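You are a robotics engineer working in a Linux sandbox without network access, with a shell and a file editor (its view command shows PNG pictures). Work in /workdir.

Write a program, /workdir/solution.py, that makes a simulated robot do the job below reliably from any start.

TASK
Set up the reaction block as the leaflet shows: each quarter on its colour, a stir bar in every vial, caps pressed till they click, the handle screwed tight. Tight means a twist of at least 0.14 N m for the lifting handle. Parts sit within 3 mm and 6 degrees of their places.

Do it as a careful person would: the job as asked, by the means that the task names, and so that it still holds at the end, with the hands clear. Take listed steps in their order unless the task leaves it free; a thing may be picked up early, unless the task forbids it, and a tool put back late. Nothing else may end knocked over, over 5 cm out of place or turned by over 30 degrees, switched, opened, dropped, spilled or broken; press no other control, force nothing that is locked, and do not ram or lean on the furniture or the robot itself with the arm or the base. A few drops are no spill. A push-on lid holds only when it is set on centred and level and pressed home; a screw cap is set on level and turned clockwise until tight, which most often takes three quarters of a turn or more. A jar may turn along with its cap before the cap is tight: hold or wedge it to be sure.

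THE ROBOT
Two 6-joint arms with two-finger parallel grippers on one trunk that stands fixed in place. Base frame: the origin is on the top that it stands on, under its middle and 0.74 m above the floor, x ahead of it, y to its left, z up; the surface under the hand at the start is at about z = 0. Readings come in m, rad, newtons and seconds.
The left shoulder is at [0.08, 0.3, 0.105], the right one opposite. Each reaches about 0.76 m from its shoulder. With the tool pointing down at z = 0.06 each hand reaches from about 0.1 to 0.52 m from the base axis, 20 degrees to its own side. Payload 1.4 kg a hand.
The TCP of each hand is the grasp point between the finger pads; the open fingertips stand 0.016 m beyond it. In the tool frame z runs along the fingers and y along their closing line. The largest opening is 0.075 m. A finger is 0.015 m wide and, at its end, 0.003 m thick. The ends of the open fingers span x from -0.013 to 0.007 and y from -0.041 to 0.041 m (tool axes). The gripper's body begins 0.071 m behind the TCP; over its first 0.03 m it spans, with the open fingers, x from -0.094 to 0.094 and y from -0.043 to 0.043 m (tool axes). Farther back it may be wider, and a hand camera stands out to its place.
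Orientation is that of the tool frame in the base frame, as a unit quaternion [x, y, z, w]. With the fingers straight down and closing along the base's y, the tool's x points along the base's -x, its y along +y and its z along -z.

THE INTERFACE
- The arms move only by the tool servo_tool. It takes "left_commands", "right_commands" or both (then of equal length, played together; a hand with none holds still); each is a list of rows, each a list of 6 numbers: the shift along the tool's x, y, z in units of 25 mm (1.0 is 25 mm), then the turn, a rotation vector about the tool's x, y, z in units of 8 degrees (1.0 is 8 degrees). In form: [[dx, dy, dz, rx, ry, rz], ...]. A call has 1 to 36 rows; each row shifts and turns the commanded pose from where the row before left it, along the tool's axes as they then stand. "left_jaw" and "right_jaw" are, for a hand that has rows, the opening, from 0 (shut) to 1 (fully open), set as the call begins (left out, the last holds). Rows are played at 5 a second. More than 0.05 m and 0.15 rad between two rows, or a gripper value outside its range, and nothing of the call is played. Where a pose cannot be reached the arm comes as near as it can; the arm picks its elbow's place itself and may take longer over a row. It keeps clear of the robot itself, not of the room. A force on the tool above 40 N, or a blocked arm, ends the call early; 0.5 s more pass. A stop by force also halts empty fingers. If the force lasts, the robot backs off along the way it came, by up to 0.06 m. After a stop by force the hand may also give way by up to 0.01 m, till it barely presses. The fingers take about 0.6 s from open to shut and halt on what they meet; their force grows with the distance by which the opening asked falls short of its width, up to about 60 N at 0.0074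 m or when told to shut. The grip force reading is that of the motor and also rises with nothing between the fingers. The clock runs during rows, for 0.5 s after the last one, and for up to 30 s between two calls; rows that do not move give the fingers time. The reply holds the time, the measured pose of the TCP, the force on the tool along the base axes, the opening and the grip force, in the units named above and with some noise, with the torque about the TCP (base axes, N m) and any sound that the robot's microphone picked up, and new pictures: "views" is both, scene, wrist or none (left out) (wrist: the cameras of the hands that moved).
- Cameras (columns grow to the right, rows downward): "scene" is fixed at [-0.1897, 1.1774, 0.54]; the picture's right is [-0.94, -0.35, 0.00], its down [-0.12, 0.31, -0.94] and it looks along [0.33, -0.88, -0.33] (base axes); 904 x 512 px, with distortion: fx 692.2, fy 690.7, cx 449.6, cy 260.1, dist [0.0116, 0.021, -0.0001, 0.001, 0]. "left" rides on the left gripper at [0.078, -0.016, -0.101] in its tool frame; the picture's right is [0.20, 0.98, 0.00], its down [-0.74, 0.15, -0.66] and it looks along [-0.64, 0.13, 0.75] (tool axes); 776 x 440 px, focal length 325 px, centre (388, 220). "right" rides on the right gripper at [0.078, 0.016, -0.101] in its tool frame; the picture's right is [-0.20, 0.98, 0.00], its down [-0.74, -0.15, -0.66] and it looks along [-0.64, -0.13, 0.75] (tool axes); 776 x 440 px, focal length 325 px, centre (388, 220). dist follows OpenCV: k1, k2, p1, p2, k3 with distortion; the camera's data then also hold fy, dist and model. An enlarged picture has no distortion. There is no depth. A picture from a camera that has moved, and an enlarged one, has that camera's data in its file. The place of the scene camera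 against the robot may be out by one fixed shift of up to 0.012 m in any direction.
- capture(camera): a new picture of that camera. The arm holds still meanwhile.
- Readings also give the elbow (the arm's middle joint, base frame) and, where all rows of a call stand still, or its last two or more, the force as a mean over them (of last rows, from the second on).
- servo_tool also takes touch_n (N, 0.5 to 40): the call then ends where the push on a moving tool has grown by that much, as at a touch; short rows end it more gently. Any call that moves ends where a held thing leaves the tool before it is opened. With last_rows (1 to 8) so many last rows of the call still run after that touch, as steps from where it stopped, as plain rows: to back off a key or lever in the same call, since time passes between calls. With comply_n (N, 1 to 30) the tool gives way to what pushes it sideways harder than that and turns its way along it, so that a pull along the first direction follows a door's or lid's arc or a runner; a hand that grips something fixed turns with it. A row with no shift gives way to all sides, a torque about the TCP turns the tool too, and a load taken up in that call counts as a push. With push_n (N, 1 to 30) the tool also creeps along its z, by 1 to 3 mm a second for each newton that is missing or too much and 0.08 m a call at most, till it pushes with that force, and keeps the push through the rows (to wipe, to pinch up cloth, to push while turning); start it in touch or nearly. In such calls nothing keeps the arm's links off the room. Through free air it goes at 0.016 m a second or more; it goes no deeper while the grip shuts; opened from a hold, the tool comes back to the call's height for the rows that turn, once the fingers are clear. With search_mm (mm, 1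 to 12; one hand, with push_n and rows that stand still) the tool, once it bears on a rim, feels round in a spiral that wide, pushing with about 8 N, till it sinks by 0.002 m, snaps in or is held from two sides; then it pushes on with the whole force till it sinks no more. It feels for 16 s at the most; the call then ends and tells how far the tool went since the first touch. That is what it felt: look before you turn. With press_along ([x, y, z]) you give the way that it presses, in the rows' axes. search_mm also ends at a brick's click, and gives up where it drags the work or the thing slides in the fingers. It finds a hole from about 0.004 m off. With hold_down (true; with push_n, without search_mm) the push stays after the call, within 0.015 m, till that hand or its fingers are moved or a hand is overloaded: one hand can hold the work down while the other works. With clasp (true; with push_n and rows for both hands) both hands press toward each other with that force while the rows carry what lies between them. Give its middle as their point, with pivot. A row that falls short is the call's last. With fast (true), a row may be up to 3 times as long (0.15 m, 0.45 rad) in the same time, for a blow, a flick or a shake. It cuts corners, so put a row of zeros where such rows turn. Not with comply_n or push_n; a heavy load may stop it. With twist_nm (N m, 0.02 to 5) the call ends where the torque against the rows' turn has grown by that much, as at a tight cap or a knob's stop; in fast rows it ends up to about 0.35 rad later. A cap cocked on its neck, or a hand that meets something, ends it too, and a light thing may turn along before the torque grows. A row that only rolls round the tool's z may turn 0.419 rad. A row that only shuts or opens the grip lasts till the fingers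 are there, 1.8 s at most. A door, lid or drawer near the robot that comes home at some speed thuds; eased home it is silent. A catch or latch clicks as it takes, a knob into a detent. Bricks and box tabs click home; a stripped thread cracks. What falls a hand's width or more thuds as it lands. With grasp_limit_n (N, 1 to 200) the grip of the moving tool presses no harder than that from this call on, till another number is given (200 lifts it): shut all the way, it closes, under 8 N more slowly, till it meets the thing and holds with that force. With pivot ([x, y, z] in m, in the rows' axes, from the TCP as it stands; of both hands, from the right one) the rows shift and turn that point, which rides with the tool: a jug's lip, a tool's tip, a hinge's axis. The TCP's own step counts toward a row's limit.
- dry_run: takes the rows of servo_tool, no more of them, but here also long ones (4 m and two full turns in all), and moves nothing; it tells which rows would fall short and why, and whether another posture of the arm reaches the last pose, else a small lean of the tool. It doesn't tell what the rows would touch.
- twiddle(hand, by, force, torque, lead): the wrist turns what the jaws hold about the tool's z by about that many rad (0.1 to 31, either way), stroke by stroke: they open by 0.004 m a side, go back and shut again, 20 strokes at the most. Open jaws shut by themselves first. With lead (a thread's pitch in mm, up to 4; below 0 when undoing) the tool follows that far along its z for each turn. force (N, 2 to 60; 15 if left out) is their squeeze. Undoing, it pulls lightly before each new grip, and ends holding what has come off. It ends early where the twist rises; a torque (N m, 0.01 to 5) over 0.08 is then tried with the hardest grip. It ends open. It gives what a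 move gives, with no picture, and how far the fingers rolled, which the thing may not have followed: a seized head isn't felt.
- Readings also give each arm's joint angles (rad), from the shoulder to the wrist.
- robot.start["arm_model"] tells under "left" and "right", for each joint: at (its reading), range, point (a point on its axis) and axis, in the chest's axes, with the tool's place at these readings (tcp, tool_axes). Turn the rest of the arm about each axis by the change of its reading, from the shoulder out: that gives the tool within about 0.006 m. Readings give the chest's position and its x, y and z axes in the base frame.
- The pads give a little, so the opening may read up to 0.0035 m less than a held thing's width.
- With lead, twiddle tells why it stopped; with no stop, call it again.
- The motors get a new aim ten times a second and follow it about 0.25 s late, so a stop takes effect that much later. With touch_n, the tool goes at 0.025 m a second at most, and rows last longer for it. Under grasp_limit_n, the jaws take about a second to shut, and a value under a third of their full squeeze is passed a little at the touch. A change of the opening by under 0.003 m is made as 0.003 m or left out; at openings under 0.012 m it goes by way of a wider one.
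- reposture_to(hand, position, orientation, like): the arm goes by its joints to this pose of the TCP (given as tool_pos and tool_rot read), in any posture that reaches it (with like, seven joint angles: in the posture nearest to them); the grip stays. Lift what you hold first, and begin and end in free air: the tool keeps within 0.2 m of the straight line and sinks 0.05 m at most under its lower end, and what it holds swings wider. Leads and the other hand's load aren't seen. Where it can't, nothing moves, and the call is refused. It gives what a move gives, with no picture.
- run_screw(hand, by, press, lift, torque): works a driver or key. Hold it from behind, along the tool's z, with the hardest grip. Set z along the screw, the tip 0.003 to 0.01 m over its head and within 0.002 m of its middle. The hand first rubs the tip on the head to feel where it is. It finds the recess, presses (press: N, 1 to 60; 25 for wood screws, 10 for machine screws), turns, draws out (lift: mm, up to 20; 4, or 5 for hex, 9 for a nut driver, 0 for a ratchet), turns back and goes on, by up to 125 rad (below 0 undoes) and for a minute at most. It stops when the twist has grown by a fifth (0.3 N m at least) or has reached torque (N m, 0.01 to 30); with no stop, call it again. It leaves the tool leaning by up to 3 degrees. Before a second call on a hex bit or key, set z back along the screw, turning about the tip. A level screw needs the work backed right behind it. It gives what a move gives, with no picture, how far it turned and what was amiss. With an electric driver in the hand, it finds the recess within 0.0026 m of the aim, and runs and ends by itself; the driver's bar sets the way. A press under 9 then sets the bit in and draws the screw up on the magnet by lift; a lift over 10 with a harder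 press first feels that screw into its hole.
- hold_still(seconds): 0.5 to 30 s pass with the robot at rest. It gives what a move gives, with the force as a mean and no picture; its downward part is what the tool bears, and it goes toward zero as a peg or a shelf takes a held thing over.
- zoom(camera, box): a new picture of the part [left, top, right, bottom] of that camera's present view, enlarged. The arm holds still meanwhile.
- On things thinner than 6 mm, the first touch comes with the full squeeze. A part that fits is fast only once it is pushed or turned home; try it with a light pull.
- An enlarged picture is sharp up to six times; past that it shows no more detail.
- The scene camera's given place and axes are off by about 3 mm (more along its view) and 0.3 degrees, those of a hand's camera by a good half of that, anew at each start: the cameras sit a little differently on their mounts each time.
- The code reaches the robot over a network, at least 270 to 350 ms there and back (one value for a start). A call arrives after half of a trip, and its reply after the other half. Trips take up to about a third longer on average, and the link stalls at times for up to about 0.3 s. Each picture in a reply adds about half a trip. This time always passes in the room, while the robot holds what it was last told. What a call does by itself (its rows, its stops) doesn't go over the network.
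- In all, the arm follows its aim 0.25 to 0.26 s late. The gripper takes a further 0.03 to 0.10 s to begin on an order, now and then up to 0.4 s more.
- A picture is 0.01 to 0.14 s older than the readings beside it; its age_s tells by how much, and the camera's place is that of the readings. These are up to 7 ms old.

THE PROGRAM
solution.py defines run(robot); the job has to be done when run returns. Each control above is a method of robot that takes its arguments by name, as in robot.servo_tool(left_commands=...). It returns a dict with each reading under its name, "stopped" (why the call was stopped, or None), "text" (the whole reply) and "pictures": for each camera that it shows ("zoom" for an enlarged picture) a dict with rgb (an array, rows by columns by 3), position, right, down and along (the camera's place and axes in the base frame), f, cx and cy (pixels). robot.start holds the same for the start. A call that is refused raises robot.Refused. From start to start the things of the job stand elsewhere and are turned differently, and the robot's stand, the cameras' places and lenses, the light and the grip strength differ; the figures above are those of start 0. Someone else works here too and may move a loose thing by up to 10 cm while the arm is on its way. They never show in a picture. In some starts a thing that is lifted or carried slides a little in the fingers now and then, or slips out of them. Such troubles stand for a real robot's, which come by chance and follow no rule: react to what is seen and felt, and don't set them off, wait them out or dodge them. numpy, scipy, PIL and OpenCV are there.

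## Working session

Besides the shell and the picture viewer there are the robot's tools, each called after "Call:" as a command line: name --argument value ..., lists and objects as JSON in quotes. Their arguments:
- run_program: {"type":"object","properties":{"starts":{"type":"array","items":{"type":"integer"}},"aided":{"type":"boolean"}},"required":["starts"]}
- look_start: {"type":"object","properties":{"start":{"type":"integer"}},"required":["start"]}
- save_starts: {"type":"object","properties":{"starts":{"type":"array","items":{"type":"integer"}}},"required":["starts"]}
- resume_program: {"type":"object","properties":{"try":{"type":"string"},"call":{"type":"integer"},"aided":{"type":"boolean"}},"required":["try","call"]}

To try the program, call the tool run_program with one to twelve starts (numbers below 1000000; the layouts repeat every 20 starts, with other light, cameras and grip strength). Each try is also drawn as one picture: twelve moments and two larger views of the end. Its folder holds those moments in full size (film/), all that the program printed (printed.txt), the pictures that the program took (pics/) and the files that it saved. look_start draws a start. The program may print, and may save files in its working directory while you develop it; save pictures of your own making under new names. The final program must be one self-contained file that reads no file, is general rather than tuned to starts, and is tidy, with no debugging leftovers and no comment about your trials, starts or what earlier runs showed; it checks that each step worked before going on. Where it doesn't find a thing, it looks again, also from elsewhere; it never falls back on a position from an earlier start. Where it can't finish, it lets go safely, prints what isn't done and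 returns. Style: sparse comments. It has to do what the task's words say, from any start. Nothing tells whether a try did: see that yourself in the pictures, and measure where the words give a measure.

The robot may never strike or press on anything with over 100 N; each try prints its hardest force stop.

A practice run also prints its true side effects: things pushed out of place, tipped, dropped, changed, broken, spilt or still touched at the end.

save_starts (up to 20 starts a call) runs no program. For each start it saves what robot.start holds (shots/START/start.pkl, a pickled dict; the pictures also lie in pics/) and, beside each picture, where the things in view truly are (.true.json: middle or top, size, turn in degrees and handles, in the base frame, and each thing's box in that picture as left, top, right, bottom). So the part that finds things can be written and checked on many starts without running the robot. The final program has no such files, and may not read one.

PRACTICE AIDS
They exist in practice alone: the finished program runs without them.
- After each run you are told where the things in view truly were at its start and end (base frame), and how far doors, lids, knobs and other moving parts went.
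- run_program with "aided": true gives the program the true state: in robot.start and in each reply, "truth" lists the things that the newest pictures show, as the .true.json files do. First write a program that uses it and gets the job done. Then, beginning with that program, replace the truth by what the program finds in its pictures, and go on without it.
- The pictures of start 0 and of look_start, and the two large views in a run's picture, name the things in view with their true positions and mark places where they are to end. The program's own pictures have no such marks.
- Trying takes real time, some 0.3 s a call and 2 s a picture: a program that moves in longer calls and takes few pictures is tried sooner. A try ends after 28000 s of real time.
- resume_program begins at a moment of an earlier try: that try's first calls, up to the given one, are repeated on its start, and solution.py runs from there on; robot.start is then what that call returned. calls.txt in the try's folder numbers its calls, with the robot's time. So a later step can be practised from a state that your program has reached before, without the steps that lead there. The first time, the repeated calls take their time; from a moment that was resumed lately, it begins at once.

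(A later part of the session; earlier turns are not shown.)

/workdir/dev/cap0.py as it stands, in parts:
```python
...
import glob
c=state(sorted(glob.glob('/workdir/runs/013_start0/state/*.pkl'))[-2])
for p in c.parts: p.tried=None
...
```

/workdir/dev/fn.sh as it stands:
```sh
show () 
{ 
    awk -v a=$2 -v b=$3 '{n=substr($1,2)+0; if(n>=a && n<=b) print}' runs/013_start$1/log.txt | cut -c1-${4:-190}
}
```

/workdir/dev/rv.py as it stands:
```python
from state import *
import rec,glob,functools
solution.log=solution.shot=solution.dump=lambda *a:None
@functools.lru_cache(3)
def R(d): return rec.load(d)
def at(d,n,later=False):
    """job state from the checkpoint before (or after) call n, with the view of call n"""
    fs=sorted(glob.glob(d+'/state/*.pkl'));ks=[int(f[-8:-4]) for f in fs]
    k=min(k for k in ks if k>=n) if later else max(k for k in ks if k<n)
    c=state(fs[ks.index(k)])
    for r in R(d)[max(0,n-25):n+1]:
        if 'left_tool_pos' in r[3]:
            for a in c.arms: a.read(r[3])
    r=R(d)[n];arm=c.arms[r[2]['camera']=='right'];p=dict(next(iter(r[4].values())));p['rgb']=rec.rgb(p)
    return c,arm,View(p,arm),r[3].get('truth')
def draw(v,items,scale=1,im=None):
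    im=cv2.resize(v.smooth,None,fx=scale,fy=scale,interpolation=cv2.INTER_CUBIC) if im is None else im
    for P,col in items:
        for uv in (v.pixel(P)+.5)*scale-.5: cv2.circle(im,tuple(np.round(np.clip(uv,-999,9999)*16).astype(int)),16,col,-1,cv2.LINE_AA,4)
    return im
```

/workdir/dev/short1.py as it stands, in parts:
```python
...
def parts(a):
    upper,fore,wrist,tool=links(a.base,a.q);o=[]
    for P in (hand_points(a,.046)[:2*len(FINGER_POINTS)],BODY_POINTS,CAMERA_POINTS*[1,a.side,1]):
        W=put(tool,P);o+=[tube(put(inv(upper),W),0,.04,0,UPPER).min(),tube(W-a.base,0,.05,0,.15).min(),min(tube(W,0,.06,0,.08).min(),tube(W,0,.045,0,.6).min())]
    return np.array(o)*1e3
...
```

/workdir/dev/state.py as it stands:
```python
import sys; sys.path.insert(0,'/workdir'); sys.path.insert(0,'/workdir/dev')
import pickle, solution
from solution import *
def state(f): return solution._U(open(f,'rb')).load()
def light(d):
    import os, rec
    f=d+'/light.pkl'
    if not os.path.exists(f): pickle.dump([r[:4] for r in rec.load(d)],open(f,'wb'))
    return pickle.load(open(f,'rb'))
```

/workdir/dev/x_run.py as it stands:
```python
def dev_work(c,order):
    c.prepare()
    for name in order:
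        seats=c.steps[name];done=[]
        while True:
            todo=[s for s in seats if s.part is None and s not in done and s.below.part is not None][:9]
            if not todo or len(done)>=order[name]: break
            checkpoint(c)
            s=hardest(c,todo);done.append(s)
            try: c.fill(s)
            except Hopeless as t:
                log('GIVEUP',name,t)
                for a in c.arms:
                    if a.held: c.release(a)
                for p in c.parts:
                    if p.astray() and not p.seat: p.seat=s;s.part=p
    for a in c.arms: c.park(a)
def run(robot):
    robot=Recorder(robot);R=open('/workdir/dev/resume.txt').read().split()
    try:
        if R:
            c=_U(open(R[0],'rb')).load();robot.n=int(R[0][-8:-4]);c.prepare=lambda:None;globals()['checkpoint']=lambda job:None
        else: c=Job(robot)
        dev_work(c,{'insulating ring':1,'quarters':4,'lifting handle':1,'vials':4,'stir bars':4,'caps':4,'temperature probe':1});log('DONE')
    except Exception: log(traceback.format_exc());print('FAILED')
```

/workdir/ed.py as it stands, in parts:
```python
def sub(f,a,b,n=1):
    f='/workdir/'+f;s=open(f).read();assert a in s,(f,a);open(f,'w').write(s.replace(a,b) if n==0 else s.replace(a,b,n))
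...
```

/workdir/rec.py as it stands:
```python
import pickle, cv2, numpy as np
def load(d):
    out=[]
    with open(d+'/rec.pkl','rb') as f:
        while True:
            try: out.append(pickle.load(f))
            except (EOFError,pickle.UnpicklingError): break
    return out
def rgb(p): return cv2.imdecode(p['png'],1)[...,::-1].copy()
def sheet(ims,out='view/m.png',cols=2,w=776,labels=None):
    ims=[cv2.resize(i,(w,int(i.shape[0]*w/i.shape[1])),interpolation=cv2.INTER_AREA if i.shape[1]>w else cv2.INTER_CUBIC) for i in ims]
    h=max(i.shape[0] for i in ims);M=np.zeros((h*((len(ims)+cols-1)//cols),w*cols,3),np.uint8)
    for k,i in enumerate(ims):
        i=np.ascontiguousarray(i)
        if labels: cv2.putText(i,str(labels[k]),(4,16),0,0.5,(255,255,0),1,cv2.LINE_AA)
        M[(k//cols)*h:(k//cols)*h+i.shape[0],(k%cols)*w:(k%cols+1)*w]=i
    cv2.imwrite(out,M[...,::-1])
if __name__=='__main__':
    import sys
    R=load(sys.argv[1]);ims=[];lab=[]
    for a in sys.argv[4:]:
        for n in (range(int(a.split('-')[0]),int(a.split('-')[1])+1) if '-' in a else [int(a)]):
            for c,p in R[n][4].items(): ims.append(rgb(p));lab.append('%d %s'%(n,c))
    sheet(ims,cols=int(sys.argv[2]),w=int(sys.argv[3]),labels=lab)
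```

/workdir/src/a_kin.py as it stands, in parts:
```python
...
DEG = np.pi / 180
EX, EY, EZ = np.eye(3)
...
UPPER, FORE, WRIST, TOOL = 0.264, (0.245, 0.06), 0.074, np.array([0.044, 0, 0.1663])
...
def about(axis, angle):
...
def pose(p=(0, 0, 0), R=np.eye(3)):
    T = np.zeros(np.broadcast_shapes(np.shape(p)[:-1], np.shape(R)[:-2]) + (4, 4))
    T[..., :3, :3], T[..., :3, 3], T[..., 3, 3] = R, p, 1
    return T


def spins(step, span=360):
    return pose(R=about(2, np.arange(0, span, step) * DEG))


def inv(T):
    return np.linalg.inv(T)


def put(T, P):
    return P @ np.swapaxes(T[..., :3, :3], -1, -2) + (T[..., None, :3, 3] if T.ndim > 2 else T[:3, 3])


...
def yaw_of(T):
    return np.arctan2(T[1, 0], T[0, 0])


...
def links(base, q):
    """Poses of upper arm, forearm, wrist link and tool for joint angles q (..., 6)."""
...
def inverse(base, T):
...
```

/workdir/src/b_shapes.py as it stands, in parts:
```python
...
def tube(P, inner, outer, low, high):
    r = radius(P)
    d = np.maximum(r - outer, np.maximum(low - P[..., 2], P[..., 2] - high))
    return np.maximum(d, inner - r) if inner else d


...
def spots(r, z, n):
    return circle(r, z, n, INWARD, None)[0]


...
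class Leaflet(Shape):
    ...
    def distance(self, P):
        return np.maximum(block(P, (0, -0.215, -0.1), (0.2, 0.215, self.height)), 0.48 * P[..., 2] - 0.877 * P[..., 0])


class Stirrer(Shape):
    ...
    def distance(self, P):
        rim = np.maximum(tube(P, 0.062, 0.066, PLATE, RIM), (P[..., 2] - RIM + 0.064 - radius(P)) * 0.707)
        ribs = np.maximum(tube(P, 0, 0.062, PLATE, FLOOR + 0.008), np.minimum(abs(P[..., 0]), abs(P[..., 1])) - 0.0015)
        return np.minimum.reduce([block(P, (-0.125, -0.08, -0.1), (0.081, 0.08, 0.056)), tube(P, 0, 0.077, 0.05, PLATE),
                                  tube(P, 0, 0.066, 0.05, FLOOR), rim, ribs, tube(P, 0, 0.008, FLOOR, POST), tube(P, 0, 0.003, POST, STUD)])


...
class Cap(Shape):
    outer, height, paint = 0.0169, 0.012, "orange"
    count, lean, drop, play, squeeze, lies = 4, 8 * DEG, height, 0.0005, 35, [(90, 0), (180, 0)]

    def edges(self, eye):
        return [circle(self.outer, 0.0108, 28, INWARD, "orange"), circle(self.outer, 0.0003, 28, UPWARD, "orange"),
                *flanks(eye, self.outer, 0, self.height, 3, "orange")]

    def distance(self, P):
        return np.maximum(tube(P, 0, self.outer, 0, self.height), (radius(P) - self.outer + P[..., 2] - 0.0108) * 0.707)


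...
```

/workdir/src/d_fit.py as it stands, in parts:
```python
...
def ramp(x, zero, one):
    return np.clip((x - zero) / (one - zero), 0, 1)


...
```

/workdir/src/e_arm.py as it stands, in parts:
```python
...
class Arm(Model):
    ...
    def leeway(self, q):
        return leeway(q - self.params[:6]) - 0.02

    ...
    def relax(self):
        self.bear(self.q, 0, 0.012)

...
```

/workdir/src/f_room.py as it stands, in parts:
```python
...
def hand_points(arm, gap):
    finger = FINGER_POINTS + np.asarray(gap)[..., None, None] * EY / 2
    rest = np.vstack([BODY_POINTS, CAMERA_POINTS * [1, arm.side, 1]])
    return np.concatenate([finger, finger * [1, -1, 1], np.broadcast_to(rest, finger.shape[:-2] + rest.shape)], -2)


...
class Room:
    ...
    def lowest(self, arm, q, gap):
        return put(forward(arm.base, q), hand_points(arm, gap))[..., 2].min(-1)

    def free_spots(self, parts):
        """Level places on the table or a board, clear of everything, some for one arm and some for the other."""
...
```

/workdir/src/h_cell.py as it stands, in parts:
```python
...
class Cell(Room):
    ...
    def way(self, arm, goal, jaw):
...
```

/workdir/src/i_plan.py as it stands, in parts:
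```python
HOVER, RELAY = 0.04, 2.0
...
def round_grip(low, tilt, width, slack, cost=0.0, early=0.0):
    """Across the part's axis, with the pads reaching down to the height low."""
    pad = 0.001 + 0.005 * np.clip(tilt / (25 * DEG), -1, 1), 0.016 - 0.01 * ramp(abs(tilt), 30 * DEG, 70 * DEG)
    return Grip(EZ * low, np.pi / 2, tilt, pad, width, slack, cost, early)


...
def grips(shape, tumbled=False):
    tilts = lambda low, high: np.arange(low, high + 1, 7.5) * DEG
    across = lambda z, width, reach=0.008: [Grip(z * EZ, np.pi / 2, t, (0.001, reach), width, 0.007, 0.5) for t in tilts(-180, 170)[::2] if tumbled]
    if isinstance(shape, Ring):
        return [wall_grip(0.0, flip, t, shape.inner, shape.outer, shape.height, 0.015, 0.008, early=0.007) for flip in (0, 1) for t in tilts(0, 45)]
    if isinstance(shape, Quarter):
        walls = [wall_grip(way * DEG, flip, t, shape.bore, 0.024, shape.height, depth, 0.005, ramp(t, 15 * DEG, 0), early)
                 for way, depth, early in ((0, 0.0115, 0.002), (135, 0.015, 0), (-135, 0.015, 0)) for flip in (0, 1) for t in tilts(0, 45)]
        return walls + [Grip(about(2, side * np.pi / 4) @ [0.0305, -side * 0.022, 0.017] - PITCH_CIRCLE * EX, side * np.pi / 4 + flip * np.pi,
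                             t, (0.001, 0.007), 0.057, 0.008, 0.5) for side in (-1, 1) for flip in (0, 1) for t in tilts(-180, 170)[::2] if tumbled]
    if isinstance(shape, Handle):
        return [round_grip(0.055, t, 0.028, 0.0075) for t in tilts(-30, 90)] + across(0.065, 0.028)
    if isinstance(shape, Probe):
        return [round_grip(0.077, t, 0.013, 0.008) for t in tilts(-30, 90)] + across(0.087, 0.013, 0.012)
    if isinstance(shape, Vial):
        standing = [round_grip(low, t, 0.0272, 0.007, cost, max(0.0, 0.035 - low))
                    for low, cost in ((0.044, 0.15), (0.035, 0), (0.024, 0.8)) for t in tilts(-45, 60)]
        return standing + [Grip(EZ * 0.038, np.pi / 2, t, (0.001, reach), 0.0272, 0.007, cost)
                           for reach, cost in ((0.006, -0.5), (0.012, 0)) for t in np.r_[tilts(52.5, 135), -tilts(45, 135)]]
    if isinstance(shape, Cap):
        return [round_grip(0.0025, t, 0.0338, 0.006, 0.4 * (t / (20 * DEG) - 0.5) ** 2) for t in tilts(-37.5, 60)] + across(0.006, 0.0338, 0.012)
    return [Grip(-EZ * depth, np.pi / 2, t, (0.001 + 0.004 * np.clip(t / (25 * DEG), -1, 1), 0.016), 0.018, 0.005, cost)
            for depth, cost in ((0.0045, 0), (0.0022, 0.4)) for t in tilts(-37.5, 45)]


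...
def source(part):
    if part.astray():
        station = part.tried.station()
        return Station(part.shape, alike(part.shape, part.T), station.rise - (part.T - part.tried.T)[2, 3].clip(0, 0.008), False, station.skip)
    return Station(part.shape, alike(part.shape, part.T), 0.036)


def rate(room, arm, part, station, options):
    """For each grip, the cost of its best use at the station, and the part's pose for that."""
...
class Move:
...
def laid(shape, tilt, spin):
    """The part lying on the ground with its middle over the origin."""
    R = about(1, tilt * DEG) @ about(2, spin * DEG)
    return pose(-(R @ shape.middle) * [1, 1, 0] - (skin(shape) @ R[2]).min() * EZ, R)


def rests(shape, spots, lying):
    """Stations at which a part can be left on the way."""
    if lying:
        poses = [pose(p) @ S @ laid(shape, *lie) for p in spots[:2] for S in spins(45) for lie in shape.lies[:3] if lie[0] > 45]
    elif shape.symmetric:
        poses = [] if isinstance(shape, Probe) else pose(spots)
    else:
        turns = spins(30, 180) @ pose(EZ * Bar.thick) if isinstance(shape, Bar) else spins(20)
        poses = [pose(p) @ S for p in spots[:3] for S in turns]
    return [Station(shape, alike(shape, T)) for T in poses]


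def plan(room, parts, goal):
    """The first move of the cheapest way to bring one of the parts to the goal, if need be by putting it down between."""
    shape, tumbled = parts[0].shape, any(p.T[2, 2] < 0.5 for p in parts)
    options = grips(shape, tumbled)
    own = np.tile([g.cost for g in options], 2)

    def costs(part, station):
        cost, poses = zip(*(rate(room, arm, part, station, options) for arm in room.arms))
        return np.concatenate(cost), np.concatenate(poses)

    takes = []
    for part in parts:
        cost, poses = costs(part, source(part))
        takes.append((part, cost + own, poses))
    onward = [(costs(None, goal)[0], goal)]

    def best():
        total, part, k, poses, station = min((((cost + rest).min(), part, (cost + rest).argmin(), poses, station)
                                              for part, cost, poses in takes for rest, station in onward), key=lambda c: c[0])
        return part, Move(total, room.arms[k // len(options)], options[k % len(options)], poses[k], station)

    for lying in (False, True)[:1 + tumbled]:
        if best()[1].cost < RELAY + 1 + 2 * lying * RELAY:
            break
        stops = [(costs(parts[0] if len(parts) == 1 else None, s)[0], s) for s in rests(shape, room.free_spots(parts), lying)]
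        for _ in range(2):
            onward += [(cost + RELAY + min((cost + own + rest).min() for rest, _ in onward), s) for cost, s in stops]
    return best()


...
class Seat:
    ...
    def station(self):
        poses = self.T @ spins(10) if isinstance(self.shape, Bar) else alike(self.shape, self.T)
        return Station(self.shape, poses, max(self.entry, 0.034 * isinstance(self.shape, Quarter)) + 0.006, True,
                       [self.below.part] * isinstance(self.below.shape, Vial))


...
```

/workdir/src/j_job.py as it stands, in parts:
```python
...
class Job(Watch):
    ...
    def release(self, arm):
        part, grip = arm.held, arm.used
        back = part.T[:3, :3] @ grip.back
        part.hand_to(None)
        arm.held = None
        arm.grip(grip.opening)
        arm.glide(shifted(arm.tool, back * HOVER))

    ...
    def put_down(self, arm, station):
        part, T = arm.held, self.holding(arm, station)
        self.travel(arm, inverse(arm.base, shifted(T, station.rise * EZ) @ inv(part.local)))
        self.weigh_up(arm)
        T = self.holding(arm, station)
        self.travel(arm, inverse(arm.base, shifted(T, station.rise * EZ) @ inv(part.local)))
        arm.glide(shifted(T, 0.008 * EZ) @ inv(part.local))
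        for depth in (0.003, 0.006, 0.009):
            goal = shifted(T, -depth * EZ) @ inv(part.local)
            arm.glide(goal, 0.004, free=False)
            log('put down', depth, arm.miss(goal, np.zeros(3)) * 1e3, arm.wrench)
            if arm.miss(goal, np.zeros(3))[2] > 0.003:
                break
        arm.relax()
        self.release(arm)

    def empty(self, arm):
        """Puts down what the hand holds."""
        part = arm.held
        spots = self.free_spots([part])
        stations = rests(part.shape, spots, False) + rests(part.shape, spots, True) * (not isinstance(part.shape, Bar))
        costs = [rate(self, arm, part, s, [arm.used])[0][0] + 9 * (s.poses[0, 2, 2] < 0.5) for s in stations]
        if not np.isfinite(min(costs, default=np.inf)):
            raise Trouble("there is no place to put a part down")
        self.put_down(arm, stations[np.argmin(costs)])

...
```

View /workdir/view/m.png

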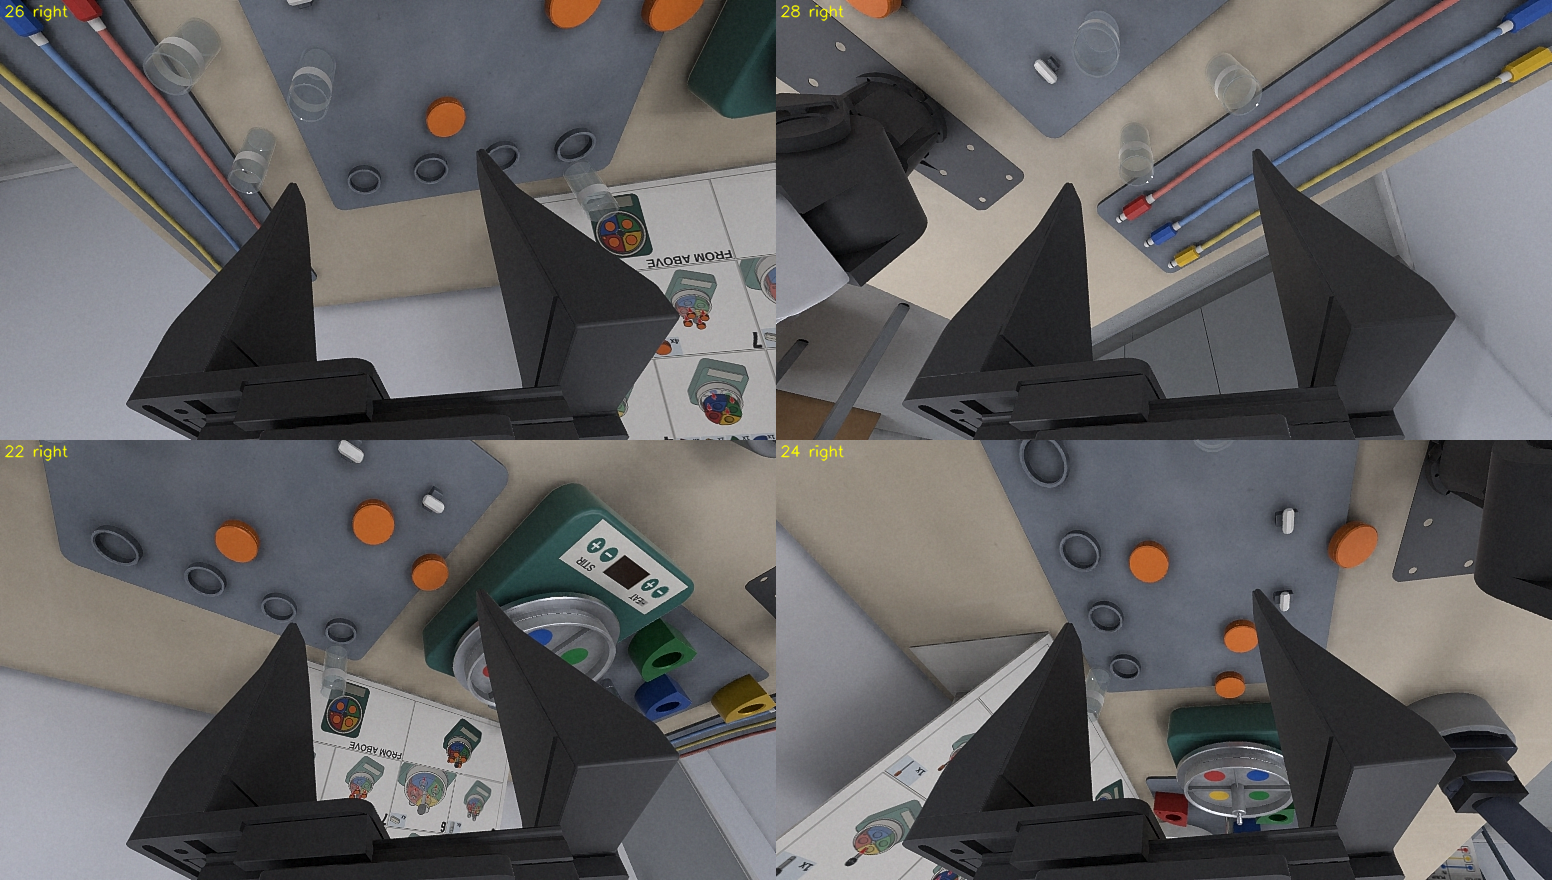

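```bash
cd /workdir; grep -n -i "cap" layouts.txt | head -3 | cut -c1-400; cat > dev/cap1.py <<'E'
from rv import *
np.set_printoptions(precision=1,suppress=True,linewidth=200)
import glob
c=state(sorted(glob.glob('/workdir/runs/013_start0/state/*.pkl'))[-2])
for p in c.parts: p.tried=None
for a in c.arms: a.failed=[]
cap=[p for p in c.parts if isinstance(p.shape,Cap) and not p.seat][0];print(cap.T*[1,1,1,1e3]*1.0, cap.T[:3,2]*100)
a=c.arms[1]
st=source(cap);print(st.floor)
for t in (-30,-37.5,-45,-52.5,-60):
    g=round_grip(0.0025,t*DEG,0.0338,0.006)
    T=st.poses@g.T;q=inverse(a.base,T);ok=a.leeway(q)>0
    print(t,ok.sum())
    up,fo,wr,tool=links(a.base,q[ok]);hand=put(tool,hand_points(a,g.opening))
    print('  roll',np.degrees(q[ok,5]))
    print('  low',(c.lowest(a,q[ok],g.opening)-st.floor)*1e3)
    print('  upper',tube(put(inv(up),hand),0,.055,0,UPPER).min(1)*1e3)
    print('  base',tube(hand-a.base,0,.065,0,.165).min(1)*1e3)
    print('  room',c.distance(hand,[cap]+c.fixtures[2:4],-.012)*1e3)
E
cd dev; python cap1.py
```

```text
15:  vial cap               [0.135, -0.245, 0.011] yaw -152.0 tilt 17 [0.034, 0.034, 0.012] 
16:  vial cap               [0.224, -0.166, 0.012] yaw 123.0 tilt 0 [0.034, 0.034, 0.012] 
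31:  vial cap               [0.29, -0.293, 0.011] yaw -73.0 tilt 20 [0.034, 0.034, 0.012] 
[[   1.     0.    -0.3  144.2]
 [   0.     1.     0.  -249. ]
 [   0.3   -0.     1.     5.6]
 [   0.     0.     0.  1000. ]] [-29.8   1.4  95.5]
0.0008253350974185437
-30 31
  roll [ 18.   16.   13.9  11.7   9.5   7.1   4.6   2.1  -0.6  -3.3  -6.1  -8.9 -11.8 -14.6 -17.4 -19.9 -22.2 -24.   -7.1   1.5   9.6  16.   20.6  23.4  24.8  25.3  25.   24.2  23.   21.5  19.8]
  low [  6.5   5.2   3.8   2.6   1.5   0.5  -0.2  -0.8  -1.1  -1.2  -1.1  -2.4  -6.5  -9.6 -11.6 -12.6 -12.5 -11.2  -7.9  -4.3  -0.9  -1.2  -1.2  -1.   -0.5   0.2   1.1   2.1   3.3   4.6   5.9]
  upper [ -6.6 -14.4 -22.1 -24.6 -29.1 -32.4 -33.2 -37.2 -38.7 -40.7 -45.3 -42.5 -35.9 -31.8 -29.4 -25.4 -19.9 -15.8 -23.7 -25.2 -18.5 -13.7  -9.2  -4.3   0.8   5.7   8.2   9.    7.8   4.5  -0.5]
  base [-11.1 -16.7 -21.7 -25.9 -28.8 -30.  -30.4 -32.7 -35.5 -33.9 -31.9 -32.2 -30.3 -26.5 -31.6 -38.2 -44.1 -52.1 -57.8 -56.1 -62.3 -54.4 -50.1 -44.4 -39.1 -30.6 -22.  -12.8  -3.4  -2.8  -5.7]
  room [19.3 18.  16.7 15.4 14.3 13.4 12.6 12.  11.7 11.6 11.7 10.4  6.4  3.2  1.2  0.2  0.4  1.6  4.9  8.5 11.9 11.6 11.6 11.9 12.3 13.  13.9 14.9 16.1 17.4 18.7]
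-37.5 31
  roll [ 15.6  14.2  12.6  11.    9.3   7.5   5.6   3.5   1.4  -0.8  -3.1  -5.4  -7.9 -10.3 -12.7 -15.  -17.1 -18.7  -6.    0.2   6.1  11.   14.8  17.3  18.9  19.6  19.8  19.5  18.8  17.9  16.8]
  low [  4.6   3.3   2.    0.8  -0.3  -1.2  -1.9  -2.4  -2.7  -7.9 -13.4 -18.3 -22.3 -25.5 -27.5 -28.5 -28.4 -27.1 -23.8 -20.1 -15.6 -10.3  -4.5  -2.6  -2.2  -1.5  -0.7   0.3   1.4   2.7   4. ]
  upper [ -6.2 -11.4 -16.4 -20.9 -24.6 -26.9 -27.4 -31.5 -33.4 -36.2 -41.3 -41.1 -41.6 -36.8 -33.9 -32.5 -29.4 -23.7 -13.7 -13.7 -16.2 -16.8 -13.3  -6.7  -1.6   1.8   4.4   5.2   4.4   2.7  -1. ]
  base [ -5.9  -8.3 -10.3 -11.9 -13.  -13.4 -13.7 -16.5 -21.5 -26.3 -29.9 -30.2 -28.7 -27.  -28.3 -36.5 -44.3 -52.2 -50.8 -52.1 -55.1 -54.7 -49.6 -43.4 -33.9 -25.  -15.2  -5.5   0.3  -0.9  -3.2]
  room [ 17.5  16.1  14.8  13.6  12.5  11.6  10.9  10.4  10.1   5.   -0.6  -5.5  -9.5 -12.6 -14.7 -15.7 -15.5 -14.3 -11.   -7.3  -2.8   2.5   8.4  10.3  10.7  11.3  12.1  13.1  14.3  15.5  16.9]
-45 32
  roll [ 13.5  12.6  11.6  10.5   9.3   8.    6.5   5.    3.4   1.7  -0.2  -2.1  -4.2  -6.3  -8.4 -10.5 -12.4 -14.1  -9.9  -5.9  -1.3   3.1   7.   10.1  12.4  14.   14.9  15.4  15.5  15.3  14.9  14.3]
  low [  3.    1.6   0.3  -0.8  -1.9  -2.7  -4.8 -11.2 -17.4 -23.4 -28.8 -33.6 -37.6 -40.6 -42.6 -43.5 -43.3 -42.  -41.6 -39.  -35.4 -31.  -25.8 -20.1 -13.9  -7.6  -3.   -2.2  -1.3  -0.2   1.    2.4]
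  upper [ -3.8  -6.7  -9.6 -12.3 -14.8 -16.8 -18.1 -21.  -24.6 -31.3 -36.  -37.2 -39.2 -41.8 -39.3 -37.  -32.8 -25.8  -4.8  -8.6 -10.  -15.3 -18.8 -15.  -10.5  -6.3  -3.   -0.7   0.4   1.3   1.5  -0.9]
  base [  3.1   3.2   3.3   3.4   3.4   3.4   3.2   0.5  -4.5  -9.8 -15.  -19.7 -23.7 -26.5 -27.9 -34.8 -42.6 -51.4 -57.3 -57.1 -46.  -57.7 -56.3 -49.  -38.9 -29.6 -19.2  -9.1   0.1   2.7   2.8   3. ]
  room [ 15.8  14.4  13.2  12.   11.   10.1   8.    1.6  -4.6 -10.6 -16.  -20.8 -24.7 -27.8 -29.8 -30.7 -30.5 -29.2 -28.8 -26.2 -22.6 -18.2 -13.   -7.2  -1.1   5.3   9.8  10.6  11.5  12.6  13.9  15.2]
-52.5 32
  roll [11.7 11.3 10.7 10.1  9.3  8.5  7.6  6.5  5.4  4.1  2.7  1.2 -0.5 -2.3 -4.2 -6.1 -8.  -9.8 -9.2 -6.4 -3.2  0.2  3.3  5.9  8.   9.6 10.7 11.5 12.  12.2 12.2 12. ]
  low [  1.6   0.2  -1.   -2.8  -8.3 -14.2 -20.4 -26.6 -32.6 -38.3 -43.5 -48.1 -51.9 -54.7 -56.6 -57.4 -57.1 -55.7 -55.6 -53.2 -49.8 -45.6 -40.7 -35.1 -29.2 -23.1 -16.9 -10.9  -5.2  -1.5  -0.3   1. ]
  upper [ -0.2  -1.5  -3.   -4.6  -6.5  -8.3 -10.  -11.8 -16.  -21.1 -27.5 -32.8 -35.8 -38.6 -42.6 -42.9 -37.1 -28.9  -8.2  -9.6 -15.4 -17.7 -22.6 -19.8 -15.1 -11.4  -8.7  -5.7  -2.6   0.4   1.6   0.8]
  base [ 10.3  14.2  18.1  19.2  20.   16.4  12.2   8.7   6.    4.3   0.6  -5.5 -11.7 -17.7 -23.2 -32.8 -40.4 -45.2 -59.  -58.6 -51.5 -57.6 -50.  -45.6 -35.4 -24.8 -14.   -4.1   2.8   3.9   5.    7.2]
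  room [ 14.4  13.1  11.8  10.    4.5  -1.4  -7.6 -13.7 -19.8 -25.5 -30.7 -35.3 -39.  -41.9 -43.7 -44.5 -44.3 -42.9 -42.8 -40.4 -37.  -32.8 -27.8 -22.3 -16.4 -10.2  -4.1   2.    7.7  11.3  12.5  13.8]
-60 32
  roll [10.  10.1 10.   9.8  9.5  9.1  8.7  8.1  7.4  6.6  5.6  4.5  3.2  1.8  0.1 -1.7 -3.6 -5.6 -9.2 -7.6 -5.3 -2.8 -0.4  1.9  3.9  5.5  6.9  7.9  8.7  9.3  9.7  9.9]
  low [ -6.5  -9.8 -13.8 -18.6 -23.9 -29.5 -35.4 -41.3 -47.  -52.4 -57.2 -61.5 -64.9 -67.5 -69.2 -69.8 -69.4 -67.9 -68.4 -66.2 -63.1 -59.2 -54.6 -49.4 -43.8 -38.  -32.1 -26.3 -20.8 -15.8 -11.4  -7.8]
  upper [  3.4   3.3   2.7   1.7   0.3  -1.4  -3.3  -5.2  -8.4 -12.6 -18.4 -24.9 -30.6 -34.7 -38.5 -43.  -38.9 -32.1  -9.  -11.5 -15.8 -18.7 -27.2 -24.9 -20.9 -17.8 -13.3  -8.2  -3.3   0.7   2.3   3.1]
  base [  9.5  13.3  17.5  21.5  19.7  15.5  11.4   7.8   5.2   3.7   3.3   2.5  -1.7  -9.6 -19.9 -27.9 -32.6 -37.2 -58.4 -54.1 -48.1 -46.5 -43.  -40.8 -31.7 -20.1 -10.   -0.8   3.1   3.3   4.3   6.4]
  room [  6.4   3.1  -1.   -5.8 -11.1 -16.7 -22.6 -28.4 -34.2 -39.5 -44.4 -48.7 -52.1 -54.7 -56.3 -57.  -56.5 -55.1 -55.5 -53.4 -50.3 -46.3 -41.7 -36.5 -31.  -25.1 -19.2 -13.5  -8.   -3.    1.4   5. ]
```

```bash
cd /workdir; cat > /tmp/e.py <<'E'
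from ed import *
sub('src/b_shapes.py','4, 8 * DEG, height, 0.0005, 35, [(90, 0), (180, 0)]','4, 8 * DEG, height, 0.0005, 35, [(15, 0), (90, 0), (180, 0)]')
sub('src/i_plan.py','for t in tilts(-37.5, 60)] + across(0.006','for t in tilts(-52.5, 60)] + across(0.006')
sub('src/i_plan.py','''def rests(shape, spots, lying):
    """Stations at which a part can be left on the way."""
    if lying:
        poses = [pose(p) @ S @ laid(shape, *lie) for p in spots[:2] for S in spins(45) for lie in shape.lies[:3] if lie[0] > 45]
''','''def rests(shape, spots, tilt):
    """Stations at which a part can be left on the way: upright, or else tipped by up to that tilt."""
    if tilt:
        poses = [pose(p) @ S @ laid(shape, *lie) for p in spots[:2] for S in spins(45) for lie in shape.lies[:3] if lie[0] <= tilt]
''')
sub('src/i_plan.py','''    for lying in (False, True)[:1 + tumbled]:
        if best()[1].cost < RELAY + 1 + 2 * lying * RELAY:
            break
        stops = [(costs(parts[0] if len(parts) == 1 else None, s)[0], s) for s in rests(shape, room.free_spots(parts), lying)]
''','''    for tilt, enough in ((0, RELAY + 1), (180 if tumbled else 20, 3 * RELAY + 1)):
        if best()[1].cost < enough:
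            break
        stops = [(costs(parts[0] if len(parts) == 1 else None, s)[0], s) for s in rests(shape, room.free_spots(parts), tilt)]
''')
sub('src/j_job.py','''        stations = rests(part.shape, spots, False) + rests(part.shape, spots, True) * (not isinstance(part.shape, Bar))
        costs = [rate(self, arm, part, s, [arm.used])[0][0] + 9 * (s.poses[0, 2, 2] < 0.5) for s in stations]
''','''        stations = rests(part.shape, spots, 0) + rests(part.shape, spots, 180) * (not isinstance(part.shape, Bar))
        costs = [rate(self, arm, part, s, [arm.used])[0][0] + 9 * ramp(s.poses[0, 2, 2], 1, 0.9) for s in stations]
''')
sub('src/j_job.py','''        arm.relax()
        self.release(arm)

    def empty''','''        arm.relax()
        self.release(arm)
        if part.T[2, 2] > 0.9 and not isinstance(part.shape, Bar):
            part.T = pose(part.T[:3, 3] * [1, 1, 0] + station.floor * EZ, about(2, yaw_of(part.T)))

    def empty''')
E
python /tmp/e.py || PYTHONPATH=. python /tmp/e.py; cat build.sh; ./build.sh src/dbg.py dev/x_run.py; cd dev; python plan1.py 0
```

```text
#!/bin/bash
# build.sh EXTRA... : concatenates src/[a-z]_*.py and the extras into solution.py
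cd /workdir; cat src/[a-z]_*.py "$@" > solution.py; python3 -m py_compile solution.py && wc -l solution.py
2356 solution.py
 0 |ri l1.8 |qu l1.2 l2.6 l1.8 l4.2l |ha l0.5 |vi l1.7 r1.4 r0.9 r1.1 |ba l1.6 r1.5 r1.4 r1.3 |ca l0.9 r2.2 r2.2 r7.6r |pr r0.7 t50
```

```bash
cd /workdir; : > dev/resume.txt; sed -i 's/runs\/013_start/runs\/${RUN:-015}_start/' dev/fn.sh
```

```text
(no output)
```

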